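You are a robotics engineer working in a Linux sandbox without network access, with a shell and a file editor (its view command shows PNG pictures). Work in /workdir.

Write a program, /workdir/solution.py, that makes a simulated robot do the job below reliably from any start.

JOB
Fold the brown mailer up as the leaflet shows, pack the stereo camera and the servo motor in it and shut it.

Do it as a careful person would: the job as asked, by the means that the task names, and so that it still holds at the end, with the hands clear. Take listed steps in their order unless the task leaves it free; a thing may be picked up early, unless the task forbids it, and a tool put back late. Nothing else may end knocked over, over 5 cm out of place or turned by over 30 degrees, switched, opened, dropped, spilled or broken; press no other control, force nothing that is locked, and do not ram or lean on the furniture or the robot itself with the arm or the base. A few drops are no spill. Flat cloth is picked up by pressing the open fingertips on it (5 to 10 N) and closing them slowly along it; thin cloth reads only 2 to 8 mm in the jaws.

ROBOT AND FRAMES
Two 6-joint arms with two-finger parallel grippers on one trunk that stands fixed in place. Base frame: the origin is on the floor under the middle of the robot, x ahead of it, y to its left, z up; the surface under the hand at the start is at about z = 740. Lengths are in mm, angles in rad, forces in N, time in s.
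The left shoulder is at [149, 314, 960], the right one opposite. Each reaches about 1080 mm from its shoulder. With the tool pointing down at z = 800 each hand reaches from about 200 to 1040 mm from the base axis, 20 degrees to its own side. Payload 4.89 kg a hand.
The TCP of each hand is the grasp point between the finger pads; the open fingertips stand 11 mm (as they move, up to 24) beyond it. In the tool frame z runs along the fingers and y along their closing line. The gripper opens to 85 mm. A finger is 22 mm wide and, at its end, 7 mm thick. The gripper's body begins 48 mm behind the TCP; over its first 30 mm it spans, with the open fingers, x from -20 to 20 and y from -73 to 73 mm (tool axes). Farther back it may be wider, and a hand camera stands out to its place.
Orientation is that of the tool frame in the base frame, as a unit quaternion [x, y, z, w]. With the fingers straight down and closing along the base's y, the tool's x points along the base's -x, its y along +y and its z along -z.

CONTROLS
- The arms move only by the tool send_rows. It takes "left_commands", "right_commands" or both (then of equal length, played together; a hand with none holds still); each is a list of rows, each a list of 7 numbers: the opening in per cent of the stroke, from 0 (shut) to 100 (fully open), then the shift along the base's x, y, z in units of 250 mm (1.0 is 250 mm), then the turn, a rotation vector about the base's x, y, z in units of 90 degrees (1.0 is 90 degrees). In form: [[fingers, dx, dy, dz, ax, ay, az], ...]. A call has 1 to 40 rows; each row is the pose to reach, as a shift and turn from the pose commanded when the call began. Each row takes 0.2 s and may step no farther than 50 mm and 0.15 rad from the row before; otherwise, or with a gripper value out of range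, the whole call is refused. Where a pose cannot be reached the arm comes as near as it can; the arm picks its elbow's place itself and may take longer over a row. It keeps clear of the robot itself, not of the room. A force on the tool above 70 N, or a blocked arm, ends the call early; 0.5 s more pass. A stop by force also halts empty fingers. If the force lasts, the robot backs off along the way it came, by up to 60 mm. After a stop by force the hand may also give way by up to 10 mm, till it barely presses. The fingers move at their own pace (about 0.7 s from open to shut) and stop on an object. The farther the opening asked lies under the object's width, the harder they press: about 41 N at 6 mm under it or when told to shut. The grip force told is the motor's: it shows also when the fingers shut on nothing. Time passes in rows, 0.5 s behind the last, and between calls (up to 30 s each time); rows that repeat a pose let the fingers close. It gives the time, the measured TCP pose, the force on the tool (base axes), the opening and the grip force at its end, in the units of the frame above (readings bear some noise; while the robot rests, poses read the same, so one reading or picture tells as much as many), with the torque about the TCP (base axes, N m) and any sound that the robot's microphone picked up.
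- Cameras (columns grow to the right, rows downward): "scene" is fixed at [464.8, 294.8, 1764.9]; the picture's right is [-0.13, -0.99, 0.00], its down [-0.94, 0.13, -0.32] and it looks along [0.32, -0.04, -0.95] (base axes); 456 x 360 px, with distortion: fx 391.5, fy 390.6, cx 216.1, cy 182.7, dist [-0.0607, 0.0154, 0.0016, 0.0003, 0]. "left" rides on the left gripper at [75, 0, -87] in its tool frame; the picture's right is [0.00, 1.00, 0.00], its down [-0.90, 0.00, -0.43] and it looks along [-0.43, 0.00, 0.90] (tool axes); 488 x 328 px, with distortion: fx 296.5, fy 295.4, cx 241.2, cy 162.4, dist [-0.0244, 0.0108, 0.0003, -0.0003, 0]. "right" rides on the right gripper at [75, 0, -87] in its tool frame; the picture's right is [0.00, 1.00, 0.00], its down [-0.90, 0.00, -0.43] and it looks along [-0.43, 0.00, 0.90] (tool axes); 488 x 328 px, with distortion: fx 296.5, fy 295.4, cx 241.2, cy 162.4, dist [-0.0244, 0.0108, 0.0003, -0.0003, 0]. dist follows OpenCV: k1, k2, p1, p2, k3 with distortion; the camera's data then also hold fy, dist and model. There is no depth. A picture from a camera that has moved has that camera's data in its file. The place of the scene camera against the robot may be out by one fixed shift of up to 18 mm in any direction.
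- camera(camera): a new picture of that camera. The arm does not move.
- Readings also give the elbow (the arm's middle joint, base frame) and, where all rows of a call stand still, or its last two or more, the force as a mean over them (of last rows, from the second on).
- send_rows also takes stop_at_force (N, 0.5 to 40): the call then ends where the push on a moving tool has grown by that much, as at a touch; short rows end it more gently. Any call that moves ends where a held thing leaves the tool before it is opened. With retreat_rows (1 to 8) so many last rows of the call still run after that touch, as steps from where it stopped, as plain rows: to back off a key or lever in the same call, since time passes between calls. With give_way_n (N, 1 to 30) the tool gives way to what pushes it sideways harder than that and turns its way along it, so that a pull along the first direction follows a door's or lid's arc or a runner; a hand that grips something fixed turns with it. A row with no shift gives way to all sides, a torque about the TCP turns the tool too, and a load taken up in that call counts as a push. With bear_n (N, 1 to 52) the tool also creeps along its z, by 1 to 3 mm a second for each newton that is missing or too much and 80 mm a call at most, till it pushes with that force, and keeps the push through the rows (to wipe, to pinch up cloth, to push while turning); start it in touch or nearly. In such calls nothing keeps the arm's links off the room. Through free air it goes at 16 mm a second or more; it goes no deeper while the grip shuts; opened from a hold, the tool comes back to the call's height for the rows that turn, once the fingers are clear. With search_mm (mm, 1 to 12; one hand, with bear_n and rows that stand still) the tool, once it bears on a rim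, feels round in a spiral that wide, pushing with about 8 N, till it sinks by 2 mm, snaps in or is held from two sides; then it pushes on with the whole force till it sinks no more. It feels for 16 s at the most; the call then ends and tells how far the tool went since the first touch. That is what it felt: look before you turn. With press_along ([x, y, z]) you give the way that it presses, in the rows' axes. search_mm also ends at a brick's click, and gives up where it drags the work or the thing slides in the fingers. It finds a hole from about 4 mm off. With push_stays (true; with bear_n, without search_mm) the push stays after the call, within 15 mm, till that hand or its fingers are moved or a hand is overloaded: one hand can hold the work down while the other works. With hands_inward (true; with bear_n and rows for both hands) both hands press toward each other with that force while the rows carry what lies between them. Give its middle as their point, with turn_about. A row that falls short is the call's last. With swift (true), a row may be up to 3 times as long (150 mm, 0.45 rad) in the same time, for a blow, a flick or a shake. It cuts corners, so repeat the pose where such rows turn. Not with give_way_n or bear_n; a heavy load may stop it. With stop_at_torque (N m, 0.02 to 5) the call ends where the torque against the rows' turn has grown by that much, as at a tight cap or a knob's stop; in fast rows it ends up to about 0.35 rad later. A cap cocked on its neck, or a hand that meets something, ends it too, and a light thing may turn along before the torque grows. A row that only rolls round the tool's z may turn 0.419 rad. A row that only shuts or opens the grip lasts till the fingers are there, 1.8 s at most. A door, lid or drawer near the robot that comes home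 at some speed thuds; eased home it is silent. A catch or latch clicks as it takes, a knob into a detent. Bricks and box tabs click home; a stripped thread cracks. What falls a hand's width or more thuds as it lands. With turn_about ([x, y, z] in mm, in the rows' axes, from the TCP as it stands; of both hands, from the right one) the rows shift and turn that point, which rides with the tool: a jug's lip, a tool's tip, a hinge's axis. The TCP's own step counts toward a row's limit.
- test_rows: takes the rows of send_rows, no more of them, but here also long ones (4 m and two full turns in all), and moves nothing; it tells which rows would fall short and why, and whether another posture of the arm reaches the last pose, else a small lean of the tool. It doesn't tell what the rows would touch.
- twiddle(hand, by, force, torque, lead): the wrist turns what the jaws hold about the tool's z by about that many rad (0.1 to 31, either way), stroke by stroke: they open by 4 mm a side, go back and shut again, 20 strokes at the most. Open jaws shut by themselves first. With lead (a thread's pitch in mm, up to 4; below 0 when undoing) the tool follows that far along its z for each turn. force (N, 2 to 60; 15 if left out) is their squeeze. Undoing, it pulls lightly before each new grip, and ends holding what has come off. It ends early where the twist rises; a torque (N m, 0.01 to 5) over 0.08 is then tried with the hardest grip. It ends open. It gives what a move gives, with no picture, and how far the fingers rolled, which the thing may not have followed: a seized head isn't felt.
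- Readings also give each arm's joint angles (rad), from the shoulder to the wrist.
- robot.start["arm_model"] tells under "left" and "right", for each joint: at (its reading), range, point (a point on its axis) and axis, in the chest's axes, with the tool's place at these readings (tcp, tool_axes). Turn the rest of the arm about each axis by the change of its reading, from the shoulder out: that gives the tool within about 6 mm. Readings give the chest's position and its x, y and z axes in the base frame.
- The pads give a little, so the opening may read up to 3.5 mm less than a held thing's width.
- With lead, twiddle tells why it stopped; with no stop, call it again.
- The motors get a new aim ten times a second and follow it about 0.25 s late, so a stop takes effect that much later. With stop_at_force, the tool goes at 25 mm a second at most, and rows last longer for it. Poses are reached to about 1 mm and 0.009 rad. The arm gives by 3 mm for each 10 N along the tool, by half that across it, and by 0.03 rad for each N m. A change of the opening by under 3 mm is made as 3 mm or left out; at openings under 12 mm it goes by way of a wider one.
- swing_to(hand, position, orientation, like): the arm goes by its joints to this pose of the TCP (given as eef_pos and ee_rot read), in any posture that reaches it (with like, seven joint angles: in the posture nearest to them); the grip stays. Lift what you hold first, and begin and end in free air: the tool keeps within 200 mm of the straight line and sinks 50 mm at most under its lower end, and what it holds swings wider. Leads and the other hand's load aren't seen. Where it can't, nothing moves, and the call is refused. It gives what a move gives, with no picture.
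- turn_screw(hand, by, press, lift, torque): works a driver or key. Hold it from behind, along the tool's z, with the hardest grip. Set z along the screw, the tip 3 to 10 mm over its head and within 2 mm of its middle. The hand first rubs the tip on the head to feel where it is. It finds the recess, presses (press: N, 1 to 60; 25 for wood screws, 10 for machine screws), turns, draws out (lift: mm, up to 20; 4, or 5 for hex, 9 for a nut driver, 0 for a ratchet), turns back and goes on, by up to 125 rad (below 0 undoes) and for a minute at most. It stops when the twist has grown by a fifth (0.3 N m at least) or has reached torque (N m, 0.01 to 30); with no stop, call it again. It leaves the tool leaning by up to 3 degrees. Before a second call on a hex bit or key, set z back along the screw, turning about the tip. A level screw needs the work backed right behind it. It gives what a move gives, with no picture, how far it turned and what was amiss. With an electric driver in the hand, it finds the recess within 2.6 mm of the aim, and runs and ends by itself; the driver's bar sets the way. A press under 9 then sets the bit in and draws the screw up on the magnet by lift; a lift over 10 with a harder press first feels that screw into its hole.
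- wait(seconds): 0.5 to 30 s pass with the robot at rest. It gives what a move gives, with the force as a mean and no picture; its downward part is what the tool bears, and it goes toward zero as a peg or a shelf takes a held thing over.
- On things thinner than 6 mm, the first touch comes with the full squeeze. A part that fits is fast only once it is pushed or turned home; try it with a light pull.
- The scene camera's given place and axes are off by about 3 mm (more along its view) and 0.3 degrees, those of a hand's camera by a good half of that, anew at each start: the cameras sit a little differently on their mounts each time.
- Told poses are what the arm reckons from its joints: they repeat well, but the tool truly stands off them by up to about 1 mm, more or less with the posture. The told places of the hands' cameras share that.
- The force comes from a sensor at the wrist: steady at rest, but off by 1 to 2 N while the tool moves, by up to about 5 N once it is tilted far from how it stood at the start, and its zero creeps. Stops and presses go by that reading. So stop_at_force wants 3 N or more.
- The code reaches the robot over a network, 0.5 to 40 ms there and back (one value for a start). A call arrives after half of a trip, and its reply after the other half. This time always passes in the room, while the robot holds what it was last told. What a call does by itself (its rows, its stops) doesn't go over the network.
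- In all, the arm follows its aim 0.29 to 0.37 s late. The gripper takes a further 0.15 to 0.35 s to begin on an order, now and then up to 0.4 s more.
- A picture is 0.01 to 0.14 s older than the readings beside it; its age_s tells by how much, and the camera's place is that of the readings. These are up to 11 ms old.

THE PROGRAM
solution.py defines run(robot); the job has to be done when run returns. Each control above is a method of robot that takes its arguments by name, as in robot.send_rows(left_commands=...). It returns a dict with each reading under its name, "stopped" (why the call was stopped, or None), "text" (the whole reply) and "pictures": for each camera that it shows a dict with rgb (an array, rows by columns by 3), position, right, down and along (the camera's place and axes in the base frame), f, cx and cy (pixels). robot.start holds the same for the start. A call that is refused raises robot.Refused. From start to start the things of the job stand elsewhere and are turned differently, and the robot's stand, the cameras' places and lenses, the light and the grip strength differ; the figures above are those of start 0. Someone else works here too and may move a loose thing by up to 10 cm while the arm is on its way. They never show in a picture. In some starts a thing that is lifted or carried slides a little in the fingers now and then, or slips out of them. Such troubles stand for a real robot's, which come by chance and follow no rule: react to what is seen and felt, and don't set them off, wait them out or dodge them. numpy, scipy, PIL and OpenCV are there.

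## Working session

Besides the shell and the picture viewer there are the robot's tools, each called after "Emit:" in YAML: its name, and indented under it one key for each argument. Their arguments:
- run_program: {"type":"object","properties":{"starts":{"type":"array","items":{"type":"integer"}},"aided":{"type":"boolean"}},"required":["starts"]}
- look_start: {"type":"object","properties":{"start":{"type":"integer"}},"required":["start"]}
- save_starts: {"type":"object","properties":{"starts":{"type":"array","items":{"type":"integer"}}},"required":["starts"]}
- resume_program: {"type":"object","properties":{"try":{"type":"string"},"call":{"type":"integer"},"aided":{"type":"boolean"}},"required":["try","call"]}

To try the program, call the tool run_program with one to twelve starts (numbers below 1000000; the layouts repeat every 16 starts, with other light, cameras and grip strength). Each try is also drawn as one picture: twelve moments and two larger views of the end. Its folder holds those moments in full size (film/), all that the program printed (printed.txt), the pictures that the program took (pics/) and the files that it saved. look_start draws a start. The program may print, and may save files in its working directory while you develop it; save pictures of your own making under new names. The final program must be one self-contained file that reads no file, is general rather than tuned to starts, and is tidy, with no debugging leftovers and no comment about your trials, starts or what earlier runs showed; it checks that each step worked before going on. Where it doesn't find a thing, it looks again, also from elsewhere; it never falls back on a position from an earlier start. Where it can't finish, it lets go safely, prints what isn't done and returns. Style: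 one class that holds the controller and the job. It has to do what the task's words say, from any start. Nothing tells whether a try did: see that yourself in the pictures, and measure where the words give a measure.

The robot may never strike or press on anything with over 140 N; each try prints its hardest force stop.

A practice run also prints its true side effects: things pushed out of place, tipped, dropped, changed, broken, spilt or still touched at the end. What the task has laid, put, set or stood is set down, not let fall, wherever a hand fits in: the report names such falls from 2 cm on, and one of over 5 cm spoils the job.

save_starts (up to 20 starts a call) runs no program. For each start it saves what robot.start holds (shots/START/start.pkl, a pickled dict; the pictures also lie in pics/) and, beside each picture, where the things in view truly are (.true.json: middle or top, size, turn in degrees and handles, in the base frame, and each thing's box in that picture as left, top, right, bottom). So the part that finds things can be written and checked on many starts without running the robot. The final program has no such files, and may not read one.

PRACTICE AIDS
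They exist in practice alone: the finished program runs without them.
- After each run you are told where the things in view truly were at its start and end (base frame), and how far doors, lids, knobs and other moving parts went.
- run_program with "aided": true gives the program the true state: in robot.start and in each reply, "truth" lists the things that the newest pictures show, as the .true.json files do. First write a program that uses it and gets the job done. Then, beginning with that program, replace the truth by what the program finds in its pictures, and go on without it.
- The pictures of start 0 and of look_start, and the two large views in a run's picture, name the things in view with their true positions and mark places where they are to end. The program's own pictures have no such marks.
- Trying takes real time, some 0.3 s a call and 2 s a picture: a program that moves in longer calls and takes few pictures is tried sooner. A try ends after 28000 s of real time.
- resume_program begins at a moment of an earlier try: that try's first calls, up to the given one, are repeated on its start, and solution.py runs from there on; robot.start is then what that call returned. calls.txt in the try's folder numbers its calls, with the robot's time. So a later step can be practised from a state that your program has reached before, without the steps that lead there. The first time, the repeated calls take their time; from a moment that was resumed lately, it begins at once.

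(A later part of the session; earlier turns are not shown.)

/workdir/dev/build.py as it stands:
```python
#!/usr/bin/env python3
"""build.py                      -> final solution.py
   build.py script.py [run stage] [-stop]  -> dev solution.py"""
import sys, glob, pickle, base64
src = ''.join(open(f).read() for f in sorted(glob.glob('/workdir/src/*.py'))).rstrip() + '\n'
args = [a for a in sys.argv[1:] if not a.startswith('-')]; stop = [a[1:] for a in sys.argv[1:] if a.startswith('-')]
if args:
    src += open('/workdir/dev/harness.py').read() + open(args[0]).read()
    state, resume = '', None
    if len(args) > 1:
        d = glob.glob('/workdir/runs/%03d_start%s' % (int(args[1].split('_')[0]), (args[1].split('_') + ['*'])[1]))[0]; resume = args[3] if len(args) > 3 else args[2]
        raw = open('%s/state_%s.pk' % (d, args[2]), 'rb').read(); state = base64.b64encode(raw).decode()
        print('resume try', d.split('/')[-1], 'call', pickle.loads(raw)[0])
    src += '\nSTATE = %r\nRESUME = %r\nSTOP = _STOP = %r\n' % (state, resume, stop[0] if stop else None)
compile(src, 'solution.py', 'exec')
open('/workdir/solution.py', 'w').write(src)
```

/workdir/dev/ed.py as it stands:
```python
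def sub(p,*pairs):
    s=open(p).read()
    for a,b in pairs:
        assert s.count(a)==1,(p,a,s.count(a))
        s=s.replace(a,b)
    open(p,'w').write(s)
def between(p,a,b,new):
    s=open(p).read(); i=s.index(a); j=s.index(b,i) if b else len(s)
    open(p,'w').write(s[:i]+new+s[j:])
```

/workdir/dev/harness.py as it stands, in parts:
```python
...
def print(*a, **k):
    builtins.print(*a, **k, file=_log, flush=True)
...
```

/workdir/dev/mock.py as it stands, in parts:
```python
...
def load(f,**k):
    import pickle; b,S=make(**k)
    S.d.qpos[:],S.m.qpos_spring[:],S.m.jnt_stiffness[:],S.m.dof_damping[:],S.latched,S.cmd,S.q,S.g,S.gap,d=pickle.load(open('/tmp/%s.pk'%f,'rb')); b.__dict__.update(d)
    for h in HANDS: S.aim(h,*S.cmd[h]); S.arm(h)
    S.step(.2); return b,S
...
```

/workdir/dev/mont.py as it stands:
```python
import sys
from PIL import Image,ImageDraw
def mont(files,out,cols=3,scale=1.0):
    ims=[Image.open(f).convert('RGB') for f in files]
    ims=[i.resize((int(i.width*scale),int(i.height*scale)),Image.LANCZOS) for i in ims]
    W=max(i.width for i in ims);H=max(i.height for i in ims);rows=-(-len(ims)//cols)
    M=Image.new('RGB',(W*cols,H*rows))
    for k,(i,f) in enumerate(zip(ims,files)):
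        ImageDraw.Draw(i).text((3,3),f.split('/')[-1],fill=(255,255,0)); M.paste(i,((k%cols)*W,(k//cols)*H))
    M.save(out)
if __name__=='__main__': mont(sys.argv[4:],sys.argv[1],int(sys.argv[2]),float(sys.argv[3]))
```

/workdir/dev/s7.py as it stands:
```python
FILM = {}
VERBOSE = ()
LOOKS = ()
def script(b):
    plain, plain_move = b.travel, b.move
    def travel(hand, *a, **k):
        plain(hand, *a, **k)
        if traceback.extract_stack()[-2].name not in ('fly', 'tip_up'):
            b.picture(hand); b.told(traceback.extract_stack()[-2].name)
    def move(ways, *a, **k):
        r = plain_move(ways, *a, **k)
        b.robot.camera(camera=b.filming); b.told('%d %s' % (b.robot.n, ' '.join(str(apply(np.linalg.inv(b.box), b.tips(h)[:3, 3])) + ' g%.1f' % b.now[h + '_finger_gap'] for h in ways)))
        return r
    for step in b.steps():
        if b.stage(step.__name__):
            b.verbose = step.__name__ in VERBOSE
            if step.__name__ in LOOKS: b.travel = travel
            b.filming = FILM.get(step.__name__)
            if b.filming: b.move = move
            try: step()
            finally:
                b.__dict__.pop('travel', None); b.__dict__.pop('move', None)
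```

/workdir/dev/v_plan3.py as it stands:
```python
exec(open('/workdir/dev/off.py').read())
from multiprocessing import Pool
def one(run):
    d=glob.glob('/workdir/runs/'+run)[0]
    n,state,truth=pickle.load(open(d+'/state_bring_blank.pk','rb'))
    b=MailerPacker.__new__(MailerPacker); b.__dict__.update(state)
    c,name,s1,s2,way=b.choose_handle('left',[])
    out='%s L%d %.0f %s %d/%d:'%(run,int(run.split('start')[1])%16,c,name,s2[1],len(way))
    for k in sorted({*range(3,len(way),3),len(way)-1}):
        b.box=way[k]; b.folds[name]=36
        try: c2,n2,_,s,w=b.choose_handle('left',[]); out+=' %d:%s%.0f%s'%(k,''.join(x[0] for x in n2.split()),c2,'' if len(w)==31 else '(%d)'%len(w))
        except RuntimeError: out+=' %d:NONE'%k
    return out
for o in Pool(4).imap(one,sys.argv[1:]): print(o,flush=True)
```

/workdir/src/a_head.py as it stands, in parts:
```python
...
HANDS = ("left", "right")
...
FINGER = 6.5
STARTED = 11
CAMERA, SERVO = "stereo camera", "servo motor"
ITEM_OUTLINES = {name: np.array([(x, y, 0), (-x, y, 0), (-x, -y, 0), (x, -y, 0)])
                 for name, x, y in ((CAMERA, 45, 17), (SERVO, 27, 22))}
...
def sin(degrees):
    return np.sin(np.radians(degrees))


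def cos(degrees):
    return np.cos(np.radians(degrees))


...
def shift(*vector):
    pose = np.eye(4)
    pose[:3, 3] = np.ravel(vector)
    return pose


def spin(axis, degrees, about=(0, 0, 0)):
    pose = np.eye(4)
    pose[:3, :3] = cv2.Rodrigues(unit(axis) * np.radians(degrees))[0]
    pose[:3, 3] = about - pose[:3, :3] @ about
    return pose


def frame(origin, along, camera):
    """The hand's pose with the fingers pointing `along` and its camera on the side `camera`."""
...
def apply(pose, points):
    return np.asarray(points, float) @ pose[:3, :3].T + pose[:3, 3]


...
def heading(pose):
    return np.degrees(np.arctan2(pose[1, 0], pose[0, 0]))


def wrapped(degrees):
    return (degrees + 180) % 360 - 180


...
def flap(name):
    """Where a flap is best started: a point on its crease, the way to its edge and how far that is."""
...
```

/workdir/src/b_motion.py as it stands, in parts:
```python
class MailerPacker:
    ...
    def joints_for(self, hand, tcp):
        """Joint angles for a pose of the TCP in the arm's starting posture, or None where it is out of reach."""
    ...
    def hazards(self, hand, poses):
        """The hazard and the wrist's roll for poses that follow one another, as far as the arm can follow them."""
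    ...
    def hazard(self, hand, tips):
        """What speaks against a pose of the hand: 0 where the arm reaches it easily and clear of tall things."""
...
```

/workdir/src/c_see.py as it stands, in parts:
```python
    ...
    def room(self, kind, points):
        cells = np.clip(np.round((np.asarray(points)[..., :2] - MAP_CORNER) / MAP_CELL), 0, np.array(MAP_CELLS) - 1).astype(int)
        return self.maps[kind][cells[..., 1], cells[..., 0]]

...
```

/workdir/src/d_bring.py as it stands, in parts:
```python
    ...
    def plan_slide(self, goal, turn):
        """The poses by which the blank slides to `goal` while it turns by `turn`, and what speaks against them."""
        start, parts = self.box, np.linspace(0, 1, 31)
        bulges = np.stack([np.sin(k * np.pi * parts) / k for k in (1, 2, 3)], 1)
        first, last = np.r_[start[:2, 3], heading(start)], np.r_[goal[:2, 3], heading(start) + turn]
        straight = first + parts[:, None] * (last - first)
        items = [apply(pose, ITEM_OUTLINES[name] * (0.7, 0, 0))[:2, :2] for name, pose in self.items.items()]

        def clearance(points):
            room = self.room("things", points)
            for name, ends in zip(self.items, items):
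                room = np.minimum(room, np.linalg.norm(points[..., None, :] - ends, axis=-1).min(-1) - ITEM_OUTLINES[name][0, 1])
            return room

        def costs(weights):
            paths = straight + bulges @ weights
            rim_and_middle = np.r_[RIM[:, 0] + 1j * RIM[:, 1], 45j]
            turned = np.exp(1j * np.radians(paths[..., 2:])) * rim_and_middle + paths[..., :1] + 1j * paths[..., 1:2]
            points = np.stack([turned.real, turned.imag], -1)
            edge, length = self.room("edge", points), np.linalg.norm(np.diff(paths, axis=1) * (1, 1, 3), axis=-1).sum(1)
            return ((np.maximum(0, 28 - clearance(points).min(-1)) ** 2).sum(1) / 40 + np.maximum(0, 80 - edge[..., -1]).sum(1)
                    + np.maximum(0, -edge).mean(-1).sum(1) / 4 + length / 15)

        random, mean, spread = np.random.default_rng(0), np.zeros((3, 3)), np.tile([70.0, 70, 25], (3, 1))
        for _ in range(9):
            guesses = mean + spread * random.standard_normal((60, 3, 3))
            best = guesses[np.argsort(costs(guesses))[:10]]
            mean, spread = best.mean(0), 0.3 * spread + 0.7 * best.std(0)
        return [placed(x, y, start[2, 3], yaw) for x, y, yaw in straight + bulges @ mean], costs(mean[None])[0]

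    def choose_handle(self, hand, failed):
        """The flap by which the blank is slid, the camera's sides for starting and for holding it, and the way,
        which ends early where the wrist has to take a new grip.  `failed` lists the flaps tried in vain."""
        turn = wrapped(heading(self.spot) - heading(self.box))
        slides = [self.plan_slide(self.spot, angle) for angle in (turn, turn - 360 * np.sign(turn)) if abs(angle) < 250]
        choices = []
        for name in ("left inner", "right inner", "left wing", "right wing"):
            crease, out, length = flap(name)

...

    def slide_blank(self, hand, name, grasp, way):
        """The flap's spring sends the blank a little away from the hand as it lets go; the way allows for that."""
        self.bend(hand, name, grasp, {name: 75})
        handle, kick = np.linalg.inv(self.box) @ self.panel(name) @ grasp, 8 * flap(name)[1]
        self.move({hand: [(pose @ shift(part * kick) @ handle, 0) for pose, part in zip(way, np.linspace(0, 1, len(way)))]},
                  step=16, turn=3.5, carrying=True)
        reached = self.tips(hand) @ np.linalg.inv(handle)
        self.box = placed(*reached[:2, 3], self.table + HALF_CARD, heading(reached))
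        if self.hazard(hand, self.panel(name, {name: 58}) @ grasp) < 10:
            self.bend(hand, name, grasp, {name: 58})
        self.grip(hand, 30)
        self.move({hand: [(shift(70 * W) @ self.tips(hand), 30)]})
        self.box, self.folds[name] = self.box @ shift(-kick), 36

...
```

```bash
cd /workdir && sed -n 232,283p src/c_see.py; sed -n 1,66p src/e_fold.py; ls runs/077_start6006 runs/076_start6006 | head -60
```

```text
            scene = self.picture("scene")
            self.spot_mailer(scene)
            self.sight(scene, 5)
        raise RuntimeError("the mailer isn't to be found")

    def mailer_moved(self):
        """Whether the scene camera shows the mailer a little way from where it was.  If so, that is its new pose."""
        box, scene = self.box, self.picture("scene")
        self.spot_mailer(scene)
        off = np.linalg.inv(box) @ self.box
        if 18 < np.linalg.norm(off[:2, 3]) < 160 and abs(heading(off)) < 50:
            self.sight(scene, 5)
            return True
        self.box = box
        return False

    def calibrate(self, hand, play):
        """Looks at the blank from two sides, which tells its pose and how the hand's camera sits on its mount."""
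        shots = [self.view_mailer(hand, turn) for turn in (55, -55)]
        self.mounts[hand] = np.zeros(6)
        share, count = self.fit_mailer(shots, play, [hand])
        if share > 0.6 and count > 150 and np.abs(self.mounts[hand][:3]).max() < 7:
            return True
        self.mounts[hand] = np.zeros(6)
        return False

    def survey(self):
        """Finds the blank and the two items, sets the scene camera right by the hand's, and maps the table."""
        for place in 2 * LOOKOUTS[1:]:
            self.park(*HANDS)
            scene = self.picture("scene")
            near = self.look_down("left", LOOKOUTS[0], 110)
            if self.spot_mailer(scene) < 0.4 and self.spot_mailer(self.look_down("left", place, 180)) < 0.4:
                continue
            self.fit_mailer([scene], 5)
            rough = self.box
            if self.calibrate("left", 10) and np.linalg.norm((self.box - rough)[:3, 3]) < 32:
                break
        else:
            raise RuntimeError("the blank isn't to be found")
        self.mounts["scene"][:3] += (self.box - rough)[:3, 3] @ scene["pose"][:3, :3]
        self.fit_mailer([scene], 1, ["scene"])
        self.note_items(near, scene)
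        self.map_table([scene, near])

    def note_items(self, *shots):
        for name in ITEM_OUTLINES:
            for shot in shots:
                pose = self.find_item(shot, name)
                if pose is not None:
                    self.items[name] = pose

    # ------------------------------------------------------------------ folding

    def pinch(self, hand, pose, to=0, gap=34, via=(), standoff=70):
        """Comes up along the fingers and shuts them on the card, or to the gap `to` as a loose fork."""
        self.travel(hand, pose @ shift(-standoff * W), gap, via)
        self.move({hand: [(pose, gap)]}, step=15)
        self.move({hand: [(pose, part) for part in np.linspace(gap, to, 5)[1:]] + [(pose, to)] * 3})

    def holds_card(self, hand):
        return 1.5 < self.now[hand + "_finger_gap"] < 5

    def bend(self, hand, name, grasp, *stages, press=0.0, hold=0):
        """Carries a panel in the fingers so that the creases go through the given angles."""
        way = []
        for stage in stages:
            count = int(np.ceil(max(abs(angle - self.folds[key]) for key, angle in stage.items()) / 6)) or 1
            start = dict(self.folds)
            for part in np.arange(1, count + 1) / count:
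                self.folds.update({key: start[key] + part * (angle - start[key]) for key, angle in stage.items()})
                way.append((shift(-press * W) @ self.panel(name) @ grasp, self.gap[hand]))
        self.move({hand: way + way[-1:] * hold})

    def let_go(self, hand, gap=26, distance=80):
        self.grip(hand, gap)
        self.back_off(hand, distance)

    def bear(self, hand, newtons, along=-W):
        """Sets the hand's place so that it pushes with this force and stays stiff."""
        for _ in range(5):
            missing = newtons + (self.force(hand) - self.unloaded[hand]) @ along
            if abs(missing) < 0.5 + 0.2 * newtons:
                return
            self.move({hand: [(shift(np.clip(missing / 3.5, -3, 3) * along) @ self.tips(hand), self.gap[hand])] * 2})

    def steady(self, hand):
        """Card can slide in the jaws.  So the other hand bears down anew, and this one measures the mailer again."""
        s = SIDE[hand]
        if not self.holds_card(OTHER[hand]):
            raise RuntimeError("the front wall has slipped away")
        self.bear(OTHER[hand], 9)
        self.travel(hand, self.box @ frame((s * 115, -35, 190), (-s * sin(25), 0, -cos(25)), -V), self.gap[hand], self.detour(hand))
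        if not self.sight(self.picture(hand), 6):
            self.find_mailer(hand)
        if self.folds["back"]:
            self.folds["back"] = self.seen.get("back", self.folds["back"])

    def tip_up(self, hand, name, camera, angle=55, depth=13, via=()):
        """Starts a flat flap with one hand: one fingertip bears on the crease, the other pad carries the edge up."""
        crease, out, length = flap(name)
        axis, heel = np.cross(out, W), crease - 1.5 * out + HALF_CARD * W
        span = length + 1.5 - FINGER

        def straddle(fold, height, slack):
            flat = frame(heel + (FINGER + (span + max(slack, 0)) / 2) * out, -W, camera)
            return self.box @ shift(height * W) @ spin(axis, 0.97 * fold - 2, heel) @ flat, span + slack

        self.travel(hand, *straddle(0, 70, 7), via)
        if self.started(hand, name, 2) and self.folds[name] >= STARTED:
            return True
        if not self.seen and not self.holds_card(OTHER[hand]):
            return False
        self.move({hand: [straddle(0, 40, 7), straddle(0, 4, 7)]}, step=15)
        self.move({hand: [straddle(0, -depth, 7)] * 2}, step=4)
        self.move({hand: [straddle(0, -depth, slack) for slack in np.repeat((3.5, 0, -3.5, -9), 4)]})
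        arc = [straddle(fold, -depth, -9) for fold in (2, 4, 7, *np.linspace(10, angle, 12))]
        self.move({hand: arc + arc[-1:] * 10})
runs/076_start6006:
calls.txt
film
film.png
pics
printed.txt
solution.py

runs/077_start6006:
calls.txt
film
film.png
log.txt
look_002.pk
look_004.pk
look_006.pk
look_008.pk
look_010.pk
look_022.pk
look_029.pk
look_039.pk
look_041.pk
pics
printed.txt
solution.py
state_bring_blank.pk
state_clear_work_spot.pk
state_survey.pk
```

```bash
cd /workdir && python3 dev/mont.py pics/m.png 3 1.3 shots/6/pics/000_scene.png shots/14/pics/000_scene.png shots/3/pics/000_scene.png; cat dev/v_plan2.py; nproc
```

```text
exec(open('/workdir/dev/off.py').read())
import os
src=open('/workdir/src/d_bring.py').read()
ns={}
exec('class X(MailerPacker):\n'+src.replace('return min(choices, key=lambda choice: choice[0])','return choices'),globals())
for run in sys.argv[1:]:
    d=glob.glob('/workdir/runs/'+run)[0]
    n,state,truth=pickle.load(open(d+'/state_bring_blank.pk','rb'))
    b=X.__new__(X); b.__dict__.update(state)
    ch=b.choose_handle('left',[])
    print(run, 'box',b.box[:2,3],'%.0f'%heading(b.box),'spot',b.spot[:2,3])
    for name in sorted({c[1] for c in ch}):
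        for c in sorted([c for c in ch if c[1]==name],key=lambda c:c[0])[:2]:
            print('   ',name,'%.0f'%c[0],c[2][1],c[3][1],len(c[4]))
2
```

View /workdir/pics/m.png

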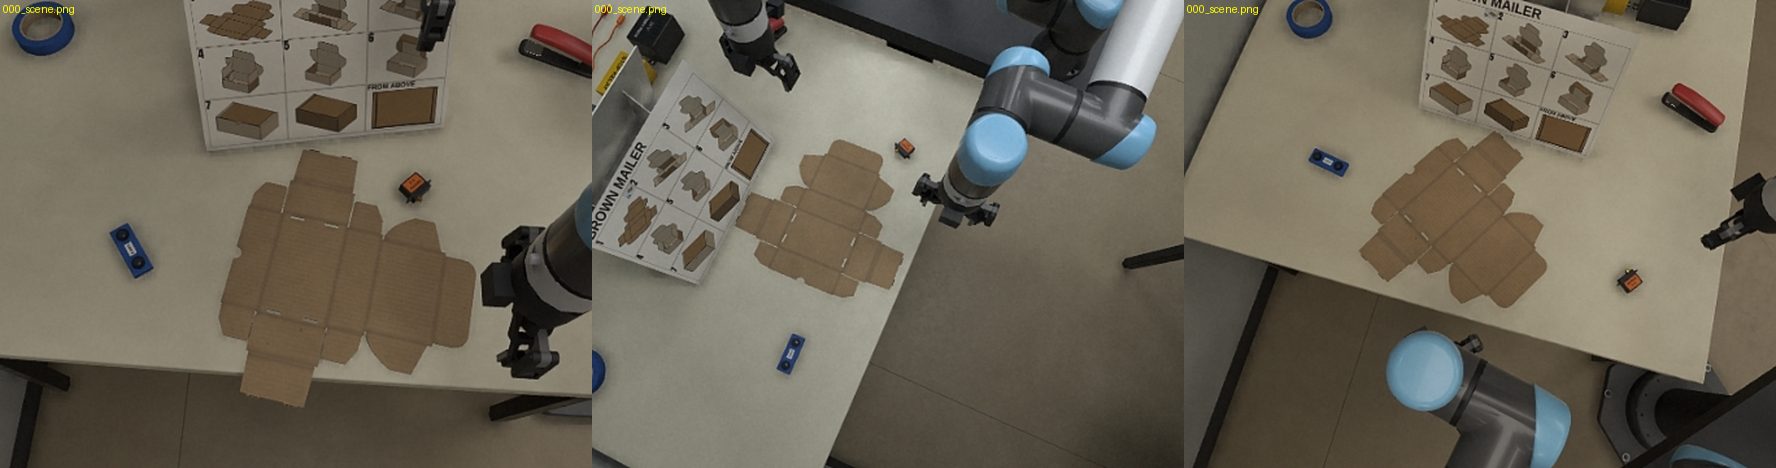

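```bash
cd /workdir && cat > dev/v_plan4.py <<'EOF'
exec(open('/workdir/dev/off.py').read())
for run in sys.argv[1:]:
    d=glob.glob('/workdir/runs/'+run)[0]
    n,state,truth=pickle.load(open(d+'/state_bring_blank.pk','rb'))
    b=MailerPacker.__new__(MailerPacker); b.__dict__.update(state)
    print(run, 'box',b.box[:2,3],'%.0f'%heading(b.box),'spot',b.spot[:2,3])
    turn = wrapped(heading(b.spot) - heading(b.box))
    for angle in (turn, turn - 360 * np.sign(turn)):
        if abs(angle)>=250: continue
        way,c=b.plan_slide(b.spot,angle)
        print(' turn %.0f slide cost %.0f'%(angle,c), ' '.join('(%.0f,%.0f,%.0f)'%(*p[:2,3],heading(p)) for p in way[::6]))
        for hand in HANDS:
          for name in ("left inner", "right inner", "left wing", "right wing","front"):
            crease, out, length = flap(name)
            for side in (-1,1):
                def holding(fold, reach, side):
                    up = cos(fold) * out + sin(fold) * W
                    return frame(crease + reach * up, -up, side * (V if name!='front' else U))
                s=''
                for p in way[::2]:
                    pose=p@holding(75,length-11,side); h=b.hazard(hand,pose)
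                    s+=' %9s'%('-' if np.isinf(h) else '%.0f/%.1f'%(h,b.joints_for(hand,pose@shift(-18*W))[5]))
                if hand=='left' or side==1: print('   %5s %11s %2d'%(hand,name,side),s)
EOF
python3 dev/v_plan4.py 077_start6006
```

```text
077_start6006 box [767.6 108. ] 80 spot [435.  20.]
 turn -170 slide cost 52 (768,108,80) (693,90,46) (628,33,23) (542,39,-17) (462,75,-64) (435,20,-90)
    left  left inner -1   145/-2.8   65/-3.0         -         -     0/2.9     0/2.8     0/2.7     0/2.5     0/2.2     0/1.8     0/1.3     5/0.8     1/0.5     0/0.2     0/0.1     0/0.1
    left  left inner  1    120/0.4    52/0.2    8/-0.0    0/-0.1    0/-0.3    0/-0.4    0/-0.5    0/-0.7    0/-0.9    0/-1.3    0/-1.8    5/-2.3    1/-2.7    0/-2.9         -         -
    left right inner -1      0/2.9     0/2.7     0/2.5     0/2.4     0/2.3     0/2.2     0/2.2     0/2.0     0/1.9     4/1.7    23/1.5    64/1.3    72/1.1    66/1.0     0/0.9     0/0.9
    left right inner  1     0/-0.2    0/-0.5    0/-0.6    0/-0.7    0/-0.8    0/-0.9    0/-1.0    0/-1.1    0/-1.3    0/-1.5    8/-1.7   50/-1.9   72/-2.0   66/-2.1   18/-2.2   20/-2.3
    left   left wing -1     0/-2.8         -         -     0/2.8     0/2.6     0/2.5     0/2.3     0/2.1     0/1.8     0/1.4     0/1.0     0/0.7     0/0.5     0/0.3     0/0.2     0/0.2
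    left   left wing  1      0/0.3     0/0.1    0/-0.2    0/-0.4    0/-0.5    0/-0.7    0/-0.8    0/-1.1    0/-1.4    0/-1.8    0/-2.1    0/-2.5    0/-2.7    0/-2.8    0/-2.9    0/-2.9
    left  right wing -1      0/3.0     0/2.7     0/2.5     0/2.3     0/2.2     0/2.1     0/2.0     0/1.9     0/1.7     0/1.5     0/1.2     0/1.0     0/0.9     0/0.7     5/0.7   111/0.6
    left  right wing  1     0/-0.2    0/-0.5    0/-0.7    0/-0.8    0/-0.9    0/-1.0    0/-1.1    0/-1.3    0/-1.5    0/-1.7    0/-1.9    0/-2.1    0/-2.3    0/-2.4    5/-2.5  120/-2.5
    left       front -1          -     0/1.5     0/1.4     0/1.2     0/1.1    18/1.1    30/1.0    35/0.8     5/0.7     0/0.4     0/0.1    0/-0.2    0/-0.5    0/-0.7    0/-0.8    0/-0.9
    left       front  1          -    0/-1.6    0/-1.8    0/-1.9    0/-2.0   18/-2.1   30/-2.2   35/-2.3    5/-2.5    0/-2.7         -     0/2.9     0/2.7     0/2.4     0/2.3     0/2.2
   right  left inner  1    372/0.4   214/0.7    88/0.9    31/1.2     0/1.3     0/1.5     0/1.7     0/2.0     0/2.3     0/2.7         -    0/-2.8    0/-2.6    0/-2.4    0/-2.3    0/-2.2
   right right inner  1          -         -         -         -         -         -         -         -    70/2.0   133/2.2   201/2.4   194/2.7   107/3.0         -         -   20/-2.9
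   right   left wing  1     85/0.7    26/1.0     0/1.3     0/1.5     0/1.6     0/1.8     0/2.0     0/2.2     0/2.4     0/2.7         -         -    0/-2.8    0/-2.6    0/-2.5    0/-2.5
   right  right wing  1      0/0.9         -         -         -         -         -         -         -         -     0/2.4     0/2.7    39/2.9         -         -  152/-2.9  232/-2.9
   right       front  1          -    94/2.3   106/2.5   140/2.7   168/2.8   206/2.9         -         -   16/-2.8    0/-2.4    0/-2.0    0/-1.6    0/-1.2    0/-1.0    0/-0.8    0/-0.7
 turn 190 slide cost 54 (768,108,80) (635,132,138) (570,152,171) (534,150,-158) (484,104,-120) (435,20,-90)
    left  left inner -1   145/-2.8   88/-2.4   23/-2.1    0/-1.9    0/-1.7    0/-1.6    0/-1.5    0/-1.4    0/-1.3    0/-1.1    0/-1.0    0/-0.8    0/-0.6    0/-0.4    0/-0.1     0/0.1
    left  left inner  1    120/0.4    90/0.7    23/1.0     0/1.2     0/1.4     0/1.5     0/1.6     0/1.7     0/1.9     0/2.0     0/2.2     0/2.4     0/2.6     0/2.8         -         -
    left right inner -1      0/2.9         -    0/-2.7    0/-2.3    0/-2.0    0/-1.7    0/-1.4    0/-1.2    0/-0.9    0/-0.6    0/-0.2     0/0.0     0/0.3     0/0.5     0/0.7     0/0.9
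    left right inner  1     0/-0.2     0/0.1     0/0.5     0/0.8     0/1.2     0/1.5     0/1.7     0/2.0     0/2.3     0/2.6     0/2.9         -    0/-2.8    0/-2.6    3/-2.4   20/-2.3
    left   left wing -1     0/-2.8    0/-2.4   16/-2.0   33/-1.7   12/-1.5    6/-1.4    0/-1.3    0/-1.2    0/-1.0    0/-0.9    0/-0.7    0/-0.5    0/-0.3    0/-0.1     0/0.0     0/0.2
    left   left wing  1      0/0.3     0/0.8    16/1.1    52/1.4    38/1.6    35/1.7    14/1.9    13/2.0     0/2.1     0/2.3     0/2.4     0/2.6     0/2.8         -         -    0/-2.9
    left  right wing -1      0/3.0    0/-2.8    0/-2.3    0/-1.8    0/-1.5    0/-1.3    0/-1.1    0/-0.9    0/-0.7    0/-0.5    0/-0.3   11/-0.1    30/0.1    64/0.3    91/0.5   111/0.6
    left  right wing  1     0/-0.2     0/0.3     0/0.9     0/1.3     0/1.6     0/1.9     0/2.0     0/2.2     0/2.4     2/2.6    18/2.8         -         -   83/-2.8  106/-2.7  120/-2.5
    left       front -1          -     0/2.0     0/2.3     0/2.5     0/2.7     0/2.9         -         -    0/-3.0    0/-2.8    0/-2.5    0/-2.2    0/-1.8    0/-1.5    0/-1.2    0/-0.9
    left       front  1          -    0/-1.2    0/-0.9    0/-0.6    0/-0.4    0/-0.3    0/-0.1    0/-0.0     0/0.2     0/0.4     0/0.7     0/1.0     0/1.3     0/1.6     0/1.9     0/2.2
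   right  left inner  1    372/0.4   343/0.0  248/-0.3  121/-0.5   70/-0.7   34/-0.8         -         -         -         -         -         -         -    0/-2.0    0/-2.1    0/-2.2
   right right inner  1          -         -     0/0.3     0/0.1    0/-0.1    0/-0.3    0/-0.5    0/-0.7    0/-0.9    0/-1.1    0/-1.4    0/-1.8    0/-2.1    0/-2.4    3/-2.7   20/-2.9
   right   left wing  1     85/0.7    70/0.2  116/-0.2  189/-0.5  201/-0.8  209/-0.9  156/-1.1  129/-1.2   96/-1.4   59/-1.5   25/-1.7    0/-1.9    0/-2.0    0/-2.2    0/-2.3    0/-2.5
   right  right wing  1      0/0.9     0/0.6     0/0.3    0/-0.1    0/-0.3    0/-0.6    0/-0.8    0/-1.0    0/-1.2    2/-1.5   18/-1.8   51/-2.0   91/-2.3  161/-2.5  203/-2.7  232/-2.9
   right       front  1          -         -         -         -         -         -     0/0.9     0/0.8     0/0.6     0/0.5     0/0.3     0/0.0    0/-0.2    0/-0.4    0/-0.6    0/-0.7
```

```bash
cd /workdir && cp -r src src_079 && python3 - <<'EOF'
exec(open('/workdir/dev/ed.py').read())
between('src/d_bring.py','    def choose_handle(self, hand, failed):','    def slide_blank(', '''    def handles(self, hand, failed):
        """The ways to slide the blank by a flap, best first: what speaks against each, the flap, the camera's sides
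        for starting and for holding it, and the blank's poses.  `failed` lists the flaps tried in vain."""
        turn = wrapped(heading(self.spot) - heading(self.box))
        slides = [self.plan_slide(self.spot, angle) for angle in (turn, turn - 360 * np.sign(turn)) if abs(angle) < 250]
        choices = []
        for name in ("left inner", "right inner", "left wing", "right wing"):
            crease, out, length = flap(name)

            def holding(fold, reach, side):
                up = cos(fold) * out + sin(fold) * W
                return frame(crease + reach * up, -up, side * V)

            def starting(side):
                flat = frame(crease + 28 * out - 10 * W, -W, side * V)
                arc = self.hazards(hand, [self.box @ spin(np.cross(out, W), fold, crease) @ flat for fold in range(0, 56, 11)])
                return sum(hazard for hazard, _ in arc) / 3 if len(arc) == 6 else np.inf

            fingers = apply(self.box, [crease + (length + ahead) * out for ahead in (10, 35)])
            cost = 3 * np.maximum(0, 25 - self.room("things", fingers)).sum() + 25 * failed.count(name) ** 2
            for pose in self.items.values():
                cost += 3 * np.maximum(0, 62 - np.linalg.norm((fingers - pose[:3, 3])[:, :2], axis=1)).sum()
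            starts = {side: 0 for side in (-1, 1)}
            if self.folds[name] < STARTED:
                cost += 30 + 150 * ("wing" in name) + 10 * max(0, 12 - self.room("edge", apply(self.box, crease - 5 * out)))
                starts = {side: starting(side) for side in starts}
            for side in (-1, 1):
                start, start_side = min((hazard + 10 * (other != side), other) for other, hazard in starts.items())
                scoop = [self.box @ holding(fold, reach, side)
                         for fold, reach in ((43, length + 45), (43, length - 25), (59, length - 11))]
                for way, slide in slides if np.isfinite(start) else ():
                    along = self.hazards(hand, scoop + [pose @ holding(75, length - 11, side) for pose in way[::2]])
                    ends = {2 * (count - len(scoop)) - 1: sum(hazard for hazard, _ in along[:count]) / 2 + 4 * abs(roll)
                            for count, (_, roll) in enumerate(along, 1) if count >= len(scoop) + 5}
                    part = min(ends.keys() - {SLIDE_POSES}, key=lambda end: ends[end] - 4 * end, default=None)
                    choices += [(cost + start + slide + ends[end] + 40 * (end < SLIDE_POSES), name, start_side * V, side * V, way[:end])
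                                for end in (part, SLIDE_POSES) if end in ends]
        return sorted(choices, key=lambda choice: choice[0])

    def choose_handle(self, hand, failed):
        """The best way to slide the blank.  One that ends early, for a new grip, is judged with its sequel."""
        box, folds, best = self.box, self.folds, (np.inf,)
        for cost, name, start_side, side, way in self.handles(hand, failed):
            if cost < best[0] and len(way) < SLIDE_POSES:
                self.box, self.folds = way[-1], {**folds, name: 36}
                cost += min([500] + [rest + 150 * (len(sequel) < SLIDE_POSES) for rest, *_, sequel in self.handles(hand, failed)])
            best = (cost, name, start_side, side, way) if cost < best[0] else best
        self.box, self.folds = box, folds
        if np.isinf(best[0]):
            raise RuntimeError("no flap of the blank is within reach")
        return best

''')
sub('src/d_bring.py',('np.linspace(0, 1, 31)','np.linspace(0, 1, SLIDE_POSES)'))
sub('src/a_head.py',('STARTED = 11\n','STARTED = 11\nSLIDE_POSES = 31\n'))
EOF
cat > dev/v_plan5.py <<'EOF'
exec(open('/workdir/dev/off.py').read())
from multiprocessing import Pool
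import os
def one(d):
    n,state,truth=pickle.load(open(d+'/state_bring_blank.pk','rb'))
    b=MailerPacker.__new__(MailerPacker); b.__dict__.update(state)
    out='%s L%d (%.0f,%.0f,%.0f):'%(d.split('/')[-1],int(d.split('start')[1])%16,*b.box[:2,3],heading(b.box))
    for k in range(4):
        t=time.process_time()
        try: c,name,s1,s2,way=b.choose_handle('left',[])
        except RuntimeError: out+=' NONE'; break
        out+='  [%.0f %s %d>%d n%d ->(%.0f,%.0f,%.0f) %.0fs]'%(c,name,s1[1],s2[1],len(way),*way[-1][:2,3],heading(way[-1]),time.process_time()-t)
        if len(way)==31: break
        b.box=way[-1]; b.folds[name]=36
    return out
ds=[glob.glob('/workdir/runs/'+r)[0] for r in sys.argv[1:]]
if not ds:
    seen={}
    for d in sorted(glob.glob('/workdir/runs/0[67]*')):
        if os.path.exists(d+'/state_bring_blank.pk'): seen.setdefault(int(d.split('start')[1])%16,[]).append(d)
    ds=[d for k in sorted(seen) for d in seen[k][-(3 if k in (3,6,14) else 1):]]
for o in Pool(2).imap(one,ds): print(o,flush=True)
EOF
time python3 dev/v_plan5.py
```

```text
075_start48 L0 (745,389,-136):  [66 right inner -1>-1 n31 ->(515,5,-90) 2s]
069_start33 L1 (799,329,-158):  [66 right inner -1>-1 n31 ->(550,-25,-90) 1s]
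069_start34 L2 (777,317,-136):  [63 right inner -1>-1 n31 ->(550,-25,-90) 1s]
064_start19 L3 (829,399,104):  [149 right inner 1>1 n31 ->(465,100,-90) 6s]
069_start35 L3 (830,401,104):  [147 right inner 1>1 n31 ->(485,100,-90) 6s]
075_start51 L3 (829,400,104):  [144 right inner 1>1 n31 ->(475,100,-90) 6s]
075_start52 L4 (716,139,159):  [71 right inner -1>-1 n31 ->(420,15,-90) 3s]
069_start37 L5 (799,285,-86):  [60 left inner -1>-1 n31 ->(550,-25,-90) 1s]
075_start54 L6 (768,106,80):  [180 right inner 1>1 n19 ->(498,136,-143) 7s]  [47 left inner -1>-1 n31 ->(415,20,-90) 2s]
075_start70 L6 (768,108,80):  [183 right inner 1>1 n19 ->(533,146,-155) 7s]  [49 left inner -1>-1 n31 ->(420,15,-90) 2s]
077_start6006 L6 (768,108,80):  [183 right inner 1>1 n21 ->(519,140,-145) 8s]  [48 left inner -1>-1 n31 ->(435,20,-90) 2s]
075_start55 L7 (811,359,-130):  [65 right inner -1>-1 n31 ->(515,5,-90) 2s]
075_start56 L8 (762,148,178):  [66 right inner -1>-1 n31 ->(420,5,-90) 2s]
069_start41 L9 (781,338,176):  [65 right inner -1>-1 n31 ->(515,75,-90) 2s]
075_start42 L10 (761,337,-126):  [62 right inner -1>-1 n31 ->(515,5,-90) 1s]
069_start43 L11 (727,93,-52):  [55 left inner -1>-1 n31 ->(420,10,-90) 1s]
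075_start44 L12 (809,153,179):  [68 right inner -1>-1 n31 ->(420,0,-90) 1s]
075_start45 L13 (781,277,-123):  [60 right inner -1>-1 n31 ->(550,-30,-90) 1s]
064_start30 L14 (763,44,91):  [153 right inner 1>1 n19 ->(578,127,-151) 6s]  [26 right inner -1>-1 n31 ->(435,0,-90) 1s]
069_start46 L14 (764,43,92):  [146 right inner 1>1 n31 ->(420,0,-90) 6s]
075_start62 L14 (763,45,91):  [149 right inner 1>1 n31 ->(420,0,-90) 6s]
075_start47 L15 (753,148,-158):  [62 right inner -1>-1 n31 ->(420,0,-90) 1s]
real	0m44.838s
user	1m17.545s
sys	0m7.142s
```

```bash
cd /workdir && python3 dev/v_plan4.py 075_start62 075_start51 | grep -v "right  \|right right\|wing\|front"; time python3 dev/v_plan3.py 077_start6006 075_start54 064_start30 075_start62 075_start51 069_start35
```

```text
075_start62 box [763.2  45. ] 91 spot [420.   0.]
 turn 179 slide cost 46 (763,45,91) (679,102,138) (613,136,172) (544,118,-151) (472,61,-113) (420,0,-90)
    left  left inner -1          -         -         -         -    0/-1.7    0/-1.6    0/-1.5    0/-1.3    0/-1.2    0/-1.0    0/-0.8    0/-0.6    0/-0.4    0/-0.2    0/-0.0     0/0.1
    left  left inner  1          -         -         -         -     0/1.4     0/1.5     0/1.7     0/1.8     0/2.0     0/2.1     0/2.3     0/2.6     0/2.8     0/2.9         -         -
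    left right inner -1          -    0/-2.8    0/-2.5    0/-2.2    0/-1.9    0/-1.7    0/-1.4    0/-1.1    0/-0.7    0/-0.4    0/-0.0     0/0.2     0/0.5     0/0.7     0/0.8     0/0.9
    left right inner  1      0/0.0     0/0.3     0/0.6     0/0.9     0/1.2     0/1.5     0/1.8     0/2.1     0/2.4     0/2.8         -    0/-2.9    0/-2.7    0/-2.5    0/-2.4    0/-2.2
 turn -181 slide cost 46 (763,45,91) (722,75,65) (675,42,46) (583,26,9) (479,36,-44) (420,0,-90)
    left  left inner -1          -   96/-2.7   66/-2.8   30/-3.0         -         -         -     0/2.9     0/2.7     0/2.4     0/2.1     0/1.6     0/1.1     0/0.7     0/0.4     0/0.1
    left  left inner  1          -    96/0.4    66/0.3    30/0.2    15/0.1     5/0.0    0/-0.1    0/-0.2    0/-0.4    0/-0.7    0/-1.1    0/-1.5    0/-2.0    0/-2.4    0/-2.8         -
    left right inner -1          -     0/3.0     0/2.8     0/2.7     0/2.6     0/2.5     0/2.4     0/2.3     0/2.2     0/2.0     0/1.8     0/1.6    30/1.4   102/1.2     0/1.1     0/0.9
    left right inner  1      0/0.0    0/-0.2    0/-0.3    0/-0.5    0/-0.5    0/-0.6    0/-0.7    0/-0.8    0/-1.0    0/-1.1    0/-1.3    0/-1.6   19/-1.8  102/-1.9    7/-2.1    0/-2.2
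075_start51 box [829.2 400. ] 104 spot [475. 100.]
 turn 166 slide cost 55 (829,400,104) (709,362,158) (637,346,-176) (558,299,-147) (483,204,-108) (475,100,-90)
    left  left inner -1   130/-2.7   99/-2.4   21/-2.1    0/-1.9    0/-1.8    0/-1.7    0/-1.6    0/-1.5    0/-1.4    0/-1.2    0/-1.0    0/-0.8    0/-0.6    0/-0.4    0/-0.3    0/-0.1
    left  left inner  1    110/0.4    99/0.7    23/1.0     0/1.2     0/1.4     0/1.5     0/1.5     0/1.6     0/1.8     0/1.9     0/2.1     0/2.3     0/2.5     0/2.7     0/2.9         -
    left right inner -1      0/2.9         -    0/-2.6    0/-2.3    0/-2.0    0/-1.8    0/-1.6    0/-1.4    0/-1.1    0/-0.7    0/-0.3     0/0.1     0/0.4     0/0.5     0/0.7     0/0.7
    left right inner  1     0/-0.2     0/0.1     0/0.5     0/0.8     0/1.1     0/1.3     0/1.5     0/1.7     0/2.1     0/2.5     0/2.9         -    0/-2.8    0/-2.6    0/-2.5    0/-2.4
 turn -194 slide cost 59 (829,400,104) (760,354,82) (733,277,51) (652,216,22) (532,173,-19) (475,100,-90)
    left  left inner -1   130/-2.7   93/-2.8   57/-2.9         -         -     0/2.9     0/2.8     0/2.6     0/2.5     0/2.3     0/2.1     0/1.8    15/1.4    22/0.8     0/0.3    0/-0.1
    left  left inner  1    110/0.4    85/0.3    39/0.2     3/0.1    0/-0.0    0/-0.2    0/-0.4    0/-0.5    0/-0.7    0/-0.8    0/-1.0    0/-1.3   15/-1.7   22/-2.3    0/-2.8         -
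    left right inner -1      0/2.9     0/2.8     0/2.7     0/2.6     0/2.5     0/2.3     0/2.2     0/2.1     0/2.0     0/1.9     8/1.8    29/1.7    84/1.5     0/1.3     0/1.0     0/0.7
    left right inner  1     0/-0.2    0/-0.3    0/-0.4    0/-0.6    0/-0.7    0/-0.8    0/-0.9    0/-1.0    0/-1.1    0/-1.2    0/-1.3    7/-1.5   84/-1.6    0/-1.8    0/-2.1    0/-2.4
077_start6006 L6 183 right inner 1/21: 3:ri127(19) 6:rw288(21) 9:rw279(19) 12:rw276(19) 15:ri98 18:li51 20:li48
075_start54 L6 180 right inner 1/19: 3:ri131(17) 6:rw276(19) 9:rw268(17) 12:ri107 15:ri98 18:li47
064_start30 L14 153 right inner 1/19: 3:ri42 6:ri46 9:rw272(19) 12:ri44 15:ri41 18:ri26
075_start62 L14 149 right inner 1/31: 3:ri124 6:ri132 9:ri142 12:li139(29) 15:li125(29) 18:li79 21:NONE 24:lw200 27:lw186 30:li34
075_start51 L3 144 right inner 1/31: 3:ri111 6:ri115 9:rw237 12:lw225 15:li124 18:li120 21:li138 24:rw373 27:lw199 30:ri27
069_start35 L3 147 right inner 1/31: 3:ri118 6:li195(29) 9:lw230 12:li107 15:li126 18:li87 21:rw274 24:NONE 27:lw206 30:ri35
real	1m55.132s
user	3m24.419s
sys	0m18.936s
```

```bash
cd /workdir && python3 - <<'EOF'
exec(open('/workdir/dev/ed.py').read())
sub('src/d_bring.py',('sum(hazard for hazard, _ in along[:count]) / 2 + 4 * abs(roll)','sum(hazard for hazard, _ in along[:count]) + 4 * abs(roll)'),('ends[end] + 40 * (end < SLIDE_POSES)','ends[end] + 20 * (end < SLIDE_POSES)'))
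EOF
time python3 dev/v_plan5.py
```

```text
075_start48 L0 (745,389,-136):  [66 right inner -1>-1 n31 ->(515,5,-90) 2s]
069_start33 L1 (799,329,-158):  [66 right inner -1>-1 n31 ->(550,-25,-90) 2s]
069_start34 L2 (777,317,-136):  [63 right inner -1>-1 n31 ->(550,-25,-90) 1s]
064_start19 L3 (829,399,104):  [147 right inner 1>1 n19 ->(550,285,-142) 9s]  [34 right inner -1>-1 n31 ->(465,100,-90) 2s]
069_start35 L3 (830,401,104):  [157 right inner 1>1 n19 ->(563,304,-135) 7s]  [35 right inner -1>-1 n31 ->(485,100,-90) 2s]
075_start51 L3 (829,400,104):  [148 right inner 1>1 n21 ->(528,271,-133) 8s]  [31 right inner -1>-1 n31 ->(475,100,-90) 2s]
075_start52 L4 (716,139,159):  [76 right inner -1>-1 n31 ->(420,15,-90) 3s]
069_start37 L5 (799,285,-86):  [60 left inner -1>-1 n31 ->(550,-25,-90) 1s]
075_start54 L6 (768,106,80):  [160 right inner 1>1 n19 ->(498,136,-143) 7s]  [47 left inner -1>-1 n31 ->(415,20,-90) 2s]
075_start70 L6 (768,108,80):  [163 right inner 1>1 n19 ->(533,146,-155) 7s]  [49 left inner -1>-1 n31 ->(420,15,-90) 2s]
077_start6006 L6 (768,108,80):  [163 right inner 1>1 n21 ->(519,140,-145) 7s]  [48 left inner -1>-1 n31 ->(435,20,-90) 2s]
075_start55 L7 (811,359,-130):  [65 right inner -1>-1 n31 ->(515,5,-90) 1s]
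075_start56 L8 (762,148,178):  [66 right inner -1>-1 n31 ->(420,5,-90) 1s]
069_start41 L9 (781,338,176):  [66 right inner -1>-1 n31 ->(515,75,-90) 2s]
075_start42 L10 (761,337,-126):  [62 right inner -1>-1 n31 ->(515,5,-90) 1s]
069_start43 L11 (727,93,-52):  [55 left inner -1>-1 n31 ->(420,10,-90) 1s]
075_start44 L12 (809,153,179):  [68 right inner -1>-1 n31 ->(420,0,-90) 1s]
075_start45 L13 (781,277,-123):  [60 right inner -1>-1 n31 ->(550,-30,-90) 1s]
064_start30 L14 (763,44,91):  [138 right inner 1>1 n19 ->(578,127,-151) 6s]  [31 right inner -1>-1 n31 ->(435,0,-90) 1s]
069_start46 L14 (764,43,92):  [144 right inner 1>1 n19 ->(544,121,-145) 6s]  [35 right inner -1>-1 n31 ->(420,0,-90) 1s]
075_start62 L14 (763,45,91):  [154 right inner 1>1 n19 ->(544,118,-151) 6s]  [47 left inner -1>-1 n31 ->(420,0,-90) 2s]
075_start47 L15 (753,148,-158):  [62 right inner -1>-1 n31 ->(420,0,-90) 1s]
real	0m51.915s
user	1m29.935s
sys	0m7.462s
```

```bash
cd /workdir && python3 dev/build.py dev/s7.py -fold_front_wall && cat dev/sum.py && sed -n 1,80p dev/harness.py
```

```text
"""sum.py runNo [regex]: the notable lines of a batch's logs"""
import sys,glob,re
for d in sorted(glob.glob('/workdir/runs/%s_start*'%sys.argv[1])):
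    out=[]
    for l in open(d+'/log.txt'):
        l=re.sub(' +',' ',l.rstrip()).replace('; the commanded pose is now the measured one','').replace('the held thing left the tool','LEFT').replace(' hand)',')').replace('stopped in ','').replace(' hand out of reach, approached as far as the arm can',' SHORT')
        if l.startswith('=='): stage=l.split()[1]; last=l; continue
        if 'changed by as much' in l or 'heard: click, click' in l: continue
        m=re.match(r' fit\d+ \S+ \w ([\d.]+)/(\d+) moved \[(.*?)\] ?(err \[(.*?)\])?',l)
        if m:
            mv=[abs(float(x)) for x in m[3].split()]; er=[abs(float(x)) for x in (m[5] or '0 0 0').split()]
            if ' s ' in l[:24] or float(m[1])>0.56 and int(m[2])>30 and (max(mv[:2])<4.5 or stage in('survey','bring_blank')) and max(er[:2])<2.6 and er[2]<1.3: continue
        if re.match(r' item\d+',l):
            m=re.search(r'\[(.*?)\]',l)
            if stage=='survey' or m and 'None' not in l and max(abs(float(x)) for x in m[1].split()[:2])<3 or 'None' in l and 'pack' in stage: continue
        out.append('   %s%s'%(stage[:9],l[:int(sys.argv[2]) if len(sys.argv)>2 else 150]))
    print(d.split('/')[-1],last); print('\n'.join(out[:6]+['   ...']+out[-14:] if len(out)>21 else out))


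# ======================================================================= dev harness
import sys, builtins, pickle, base64, traceback, time as _time
np.set_printoptions(precision=1, suppress=True, linewidth=200)
_log = open('log.txt', 'w')
def print(*a, **k):
    builtins.print(*a, **k, file=_log, flush=True)
SHORT = {n: ''.join(w[0] for w in n.split()) for n in CREASES}
TRUE = {'front wall': 'front', 'back wall': 'back', 'lid': 'lid', 'tuck flap': 'tuck'}
for _s in HANDS:
    for _a, _b in (('front ear', 'front ear'), ('back ear', 'back ear'), ('outer wall', 'outer'), ('wall top', 'top'), ('inner wall', 'inner'), ('lid wing', 'wing')):
        TRUE[f'{_s} {_a}'] = f'{_s} {_b}'
DEFAULTS = {'packed': {}, 'clicks': 0, 'pushing': set(), 'unloaded': {h: np.zeros(3) for h in HANDS}}
class Counted:
    def __init__(s, robot, n):
        s._r, s.n, s.start, s.Refused, s.truth = robot, n, dict(robot.start), robot.Refused, {}
        s.note(robot.start)
    def note(s, rep):
        t = rep.get('truth')
        if t:
            s.seen = {x['name']: x for x in (t.get('things', t) if isinstance(t, dict) else t)}
            s.truth.update(s.seen)
    def __getattr__(s, name):
        f = getattr(s._r, name)
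        def call(**k):
            rep = f(**k); s.n += 1; s.note(rep)
            more = [l for l in rep.get('text', '').split('\n') if l and not l.startswith(('left_', 'right_', 'chest', 'time_s', 'left joints', 'right joints', 'stops so far'))]
            if name == 'wait': print('   wait', s.n)
            if name != 'camera' and more and not (len(more) == 1 and 'mean' in more[0]): print('   [%d]' % s.n, ' | '.join(more)[:260])
            return rep
        return call
class Dev(MailerPacker):
    verbose = False
    def stage(s, name):
        if s.skip and s.skip != name: return False
        s.skip = None
        if name == STOP: raise StopIteration
        pickle.dump((s.robot.n, {k: v for k, v in s.__dict__.items() if k not in ('robot', 'skip', 'verbose')} | {'now': {k: v for k, v in s.now.items() if k != 'pictures'}}, s.robot.truth), open('state_%s.pk' % name, 'wb'))
        print('== %s call %d t %.0f' % (name, s.robot.n, s.now['time_s']))
        return True
    def true_box(s):
        t = s.robot.truth['brown mailer']
        return shift(*t['centre'][:2], s.table + HALF_CARD) @ spin(W, t['yaw'])
    def true_folds(s):
        return {TRUE[n[13:]]: t['now'] for n, t in s.robot.seen.items() if n[13:] in TRUE}
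    def tell(s, tag='', cam='scene'):
        s.robot.camera(camera=cam); s.told(tag)
    def told(s, tag=''):
        if 'brown mailer' not in s.robot.truth: return
        D = np.linalg.inv(s.box) @ s.true_box(); t = s.robot.truth['brown mailer']
        print('  T', tag, ' '.join('%s%d' % (SHORT[k], a) for k, a in sorted(s.true_folds().items()) if abs(a) > 2), '| d', D[:2, 3], '%.0f' % np.degrees(np.arctan2(D[1, 0], D[0, 0])),
              'z%.0f tilt%s' % (t['centre'][2], t.get('tilt')), '' if 'brown mailer' in s.robot.seen else 'UNSEEN', *s.hands())
    def hands(s, which=None):
        return ['%s%s g%.1f/%.0f' % (h[0].upper(), (s.box[:3, :3].T @ s.force(h)).round(0), s.now[h + '_finger_gap'], s.now[h + '_gripper_force']) for h in which or HANDS if which or np.linalg.norm(s.force(h)) > 1.5]
    def move(s, ways, *a, **k):
        r = super().move(ways, *a, **k)
        if s.verbose:
            print('   m%d' % s.robot.n, *[apply(np.linalg.inv(s.box), s.tips(h)[:3, 3]) for h in ways], *s.hands(ways), *[x for x in s.hands() if x[0].lower() not in [h[0] for h in ways]])
        return r
    def picture(s, camera):
        shot = super().picture(camera)
        if getattr(s.robot, 'truth', None) is not None:
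            pickle.dump({'box': s.box, 'folds': dict(s.folds), 'mounts': dict(s.mounts), 'casts': s.casts, 'truth': getattr(s.robot, 'seen', {}), 'camera': camera,
                         'shot': {k: (v.astype(np.float16) if k == 'rgb' else v) for k, v in shot.items()}, 'who': [f.name for f in traceback.extract_stack()[-5:-1]]}, open('look_%03d.pk' % s.robot.n, 'wb'))
        return shot
    def fit_mailer(s, shots, play=4.0, calibrate=()):
        old = s.box; r = super().fit_mailer(shots, play, calibrate); D = np.linalg.inv(old) @ s.box; e = ''
        if 'brown mailer' in getattr(s.robot, 'seen', {}):
            E = np.linalg.inv(s.true_box()) @ s.box; tf = s.true_folds()
            e = 'err %s ' % np.r_[E[:2, 3], heading(E)] + ' '.join('%s%d/%d' % (SHORT[k], a, tf[k]) for k, a in s.seen.items() if k in tf and abs(a - tf[k]) > 4)
        if 'brown mailer' in getattr(s.robot, 'seen', {}): e += ' |' + ' '.join('%s%d' % (SHORT[k], a) for k, a in sorted(tf.items()) if abs(a - s.folds[k]) > 9)
        print('  fit%d %s %s %.2f/%d moved %s' % (s.robot.n, traceback.extract_stack()[-3].name, shots[0]['camera'][0], *r, np.r_[D[:2, 3], heading(D)]), e, *[s.mounts[c] for c in calibrate])
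        return r
    def find_item(s, shot, name, near=None):
        p = super().find_item(shot, name, near); t = getattr(s.robot, 'seen', {}).get(name)
        print('  item%d' % s.robot.n, name[:5], shot['camera'][0], None if p is None else np.r_[p[:2, 3], heading(p)] - (0 if t is None else np.r_[t['centre'][:2], t['yaw']]), '' if t is None else t['centre'])
        return p
    def spot_mailer(s, shot):
        old = s.box; top = super().spot_mailer(shot); D = np.linalg.inv(old) @ s.box; e = ''
```

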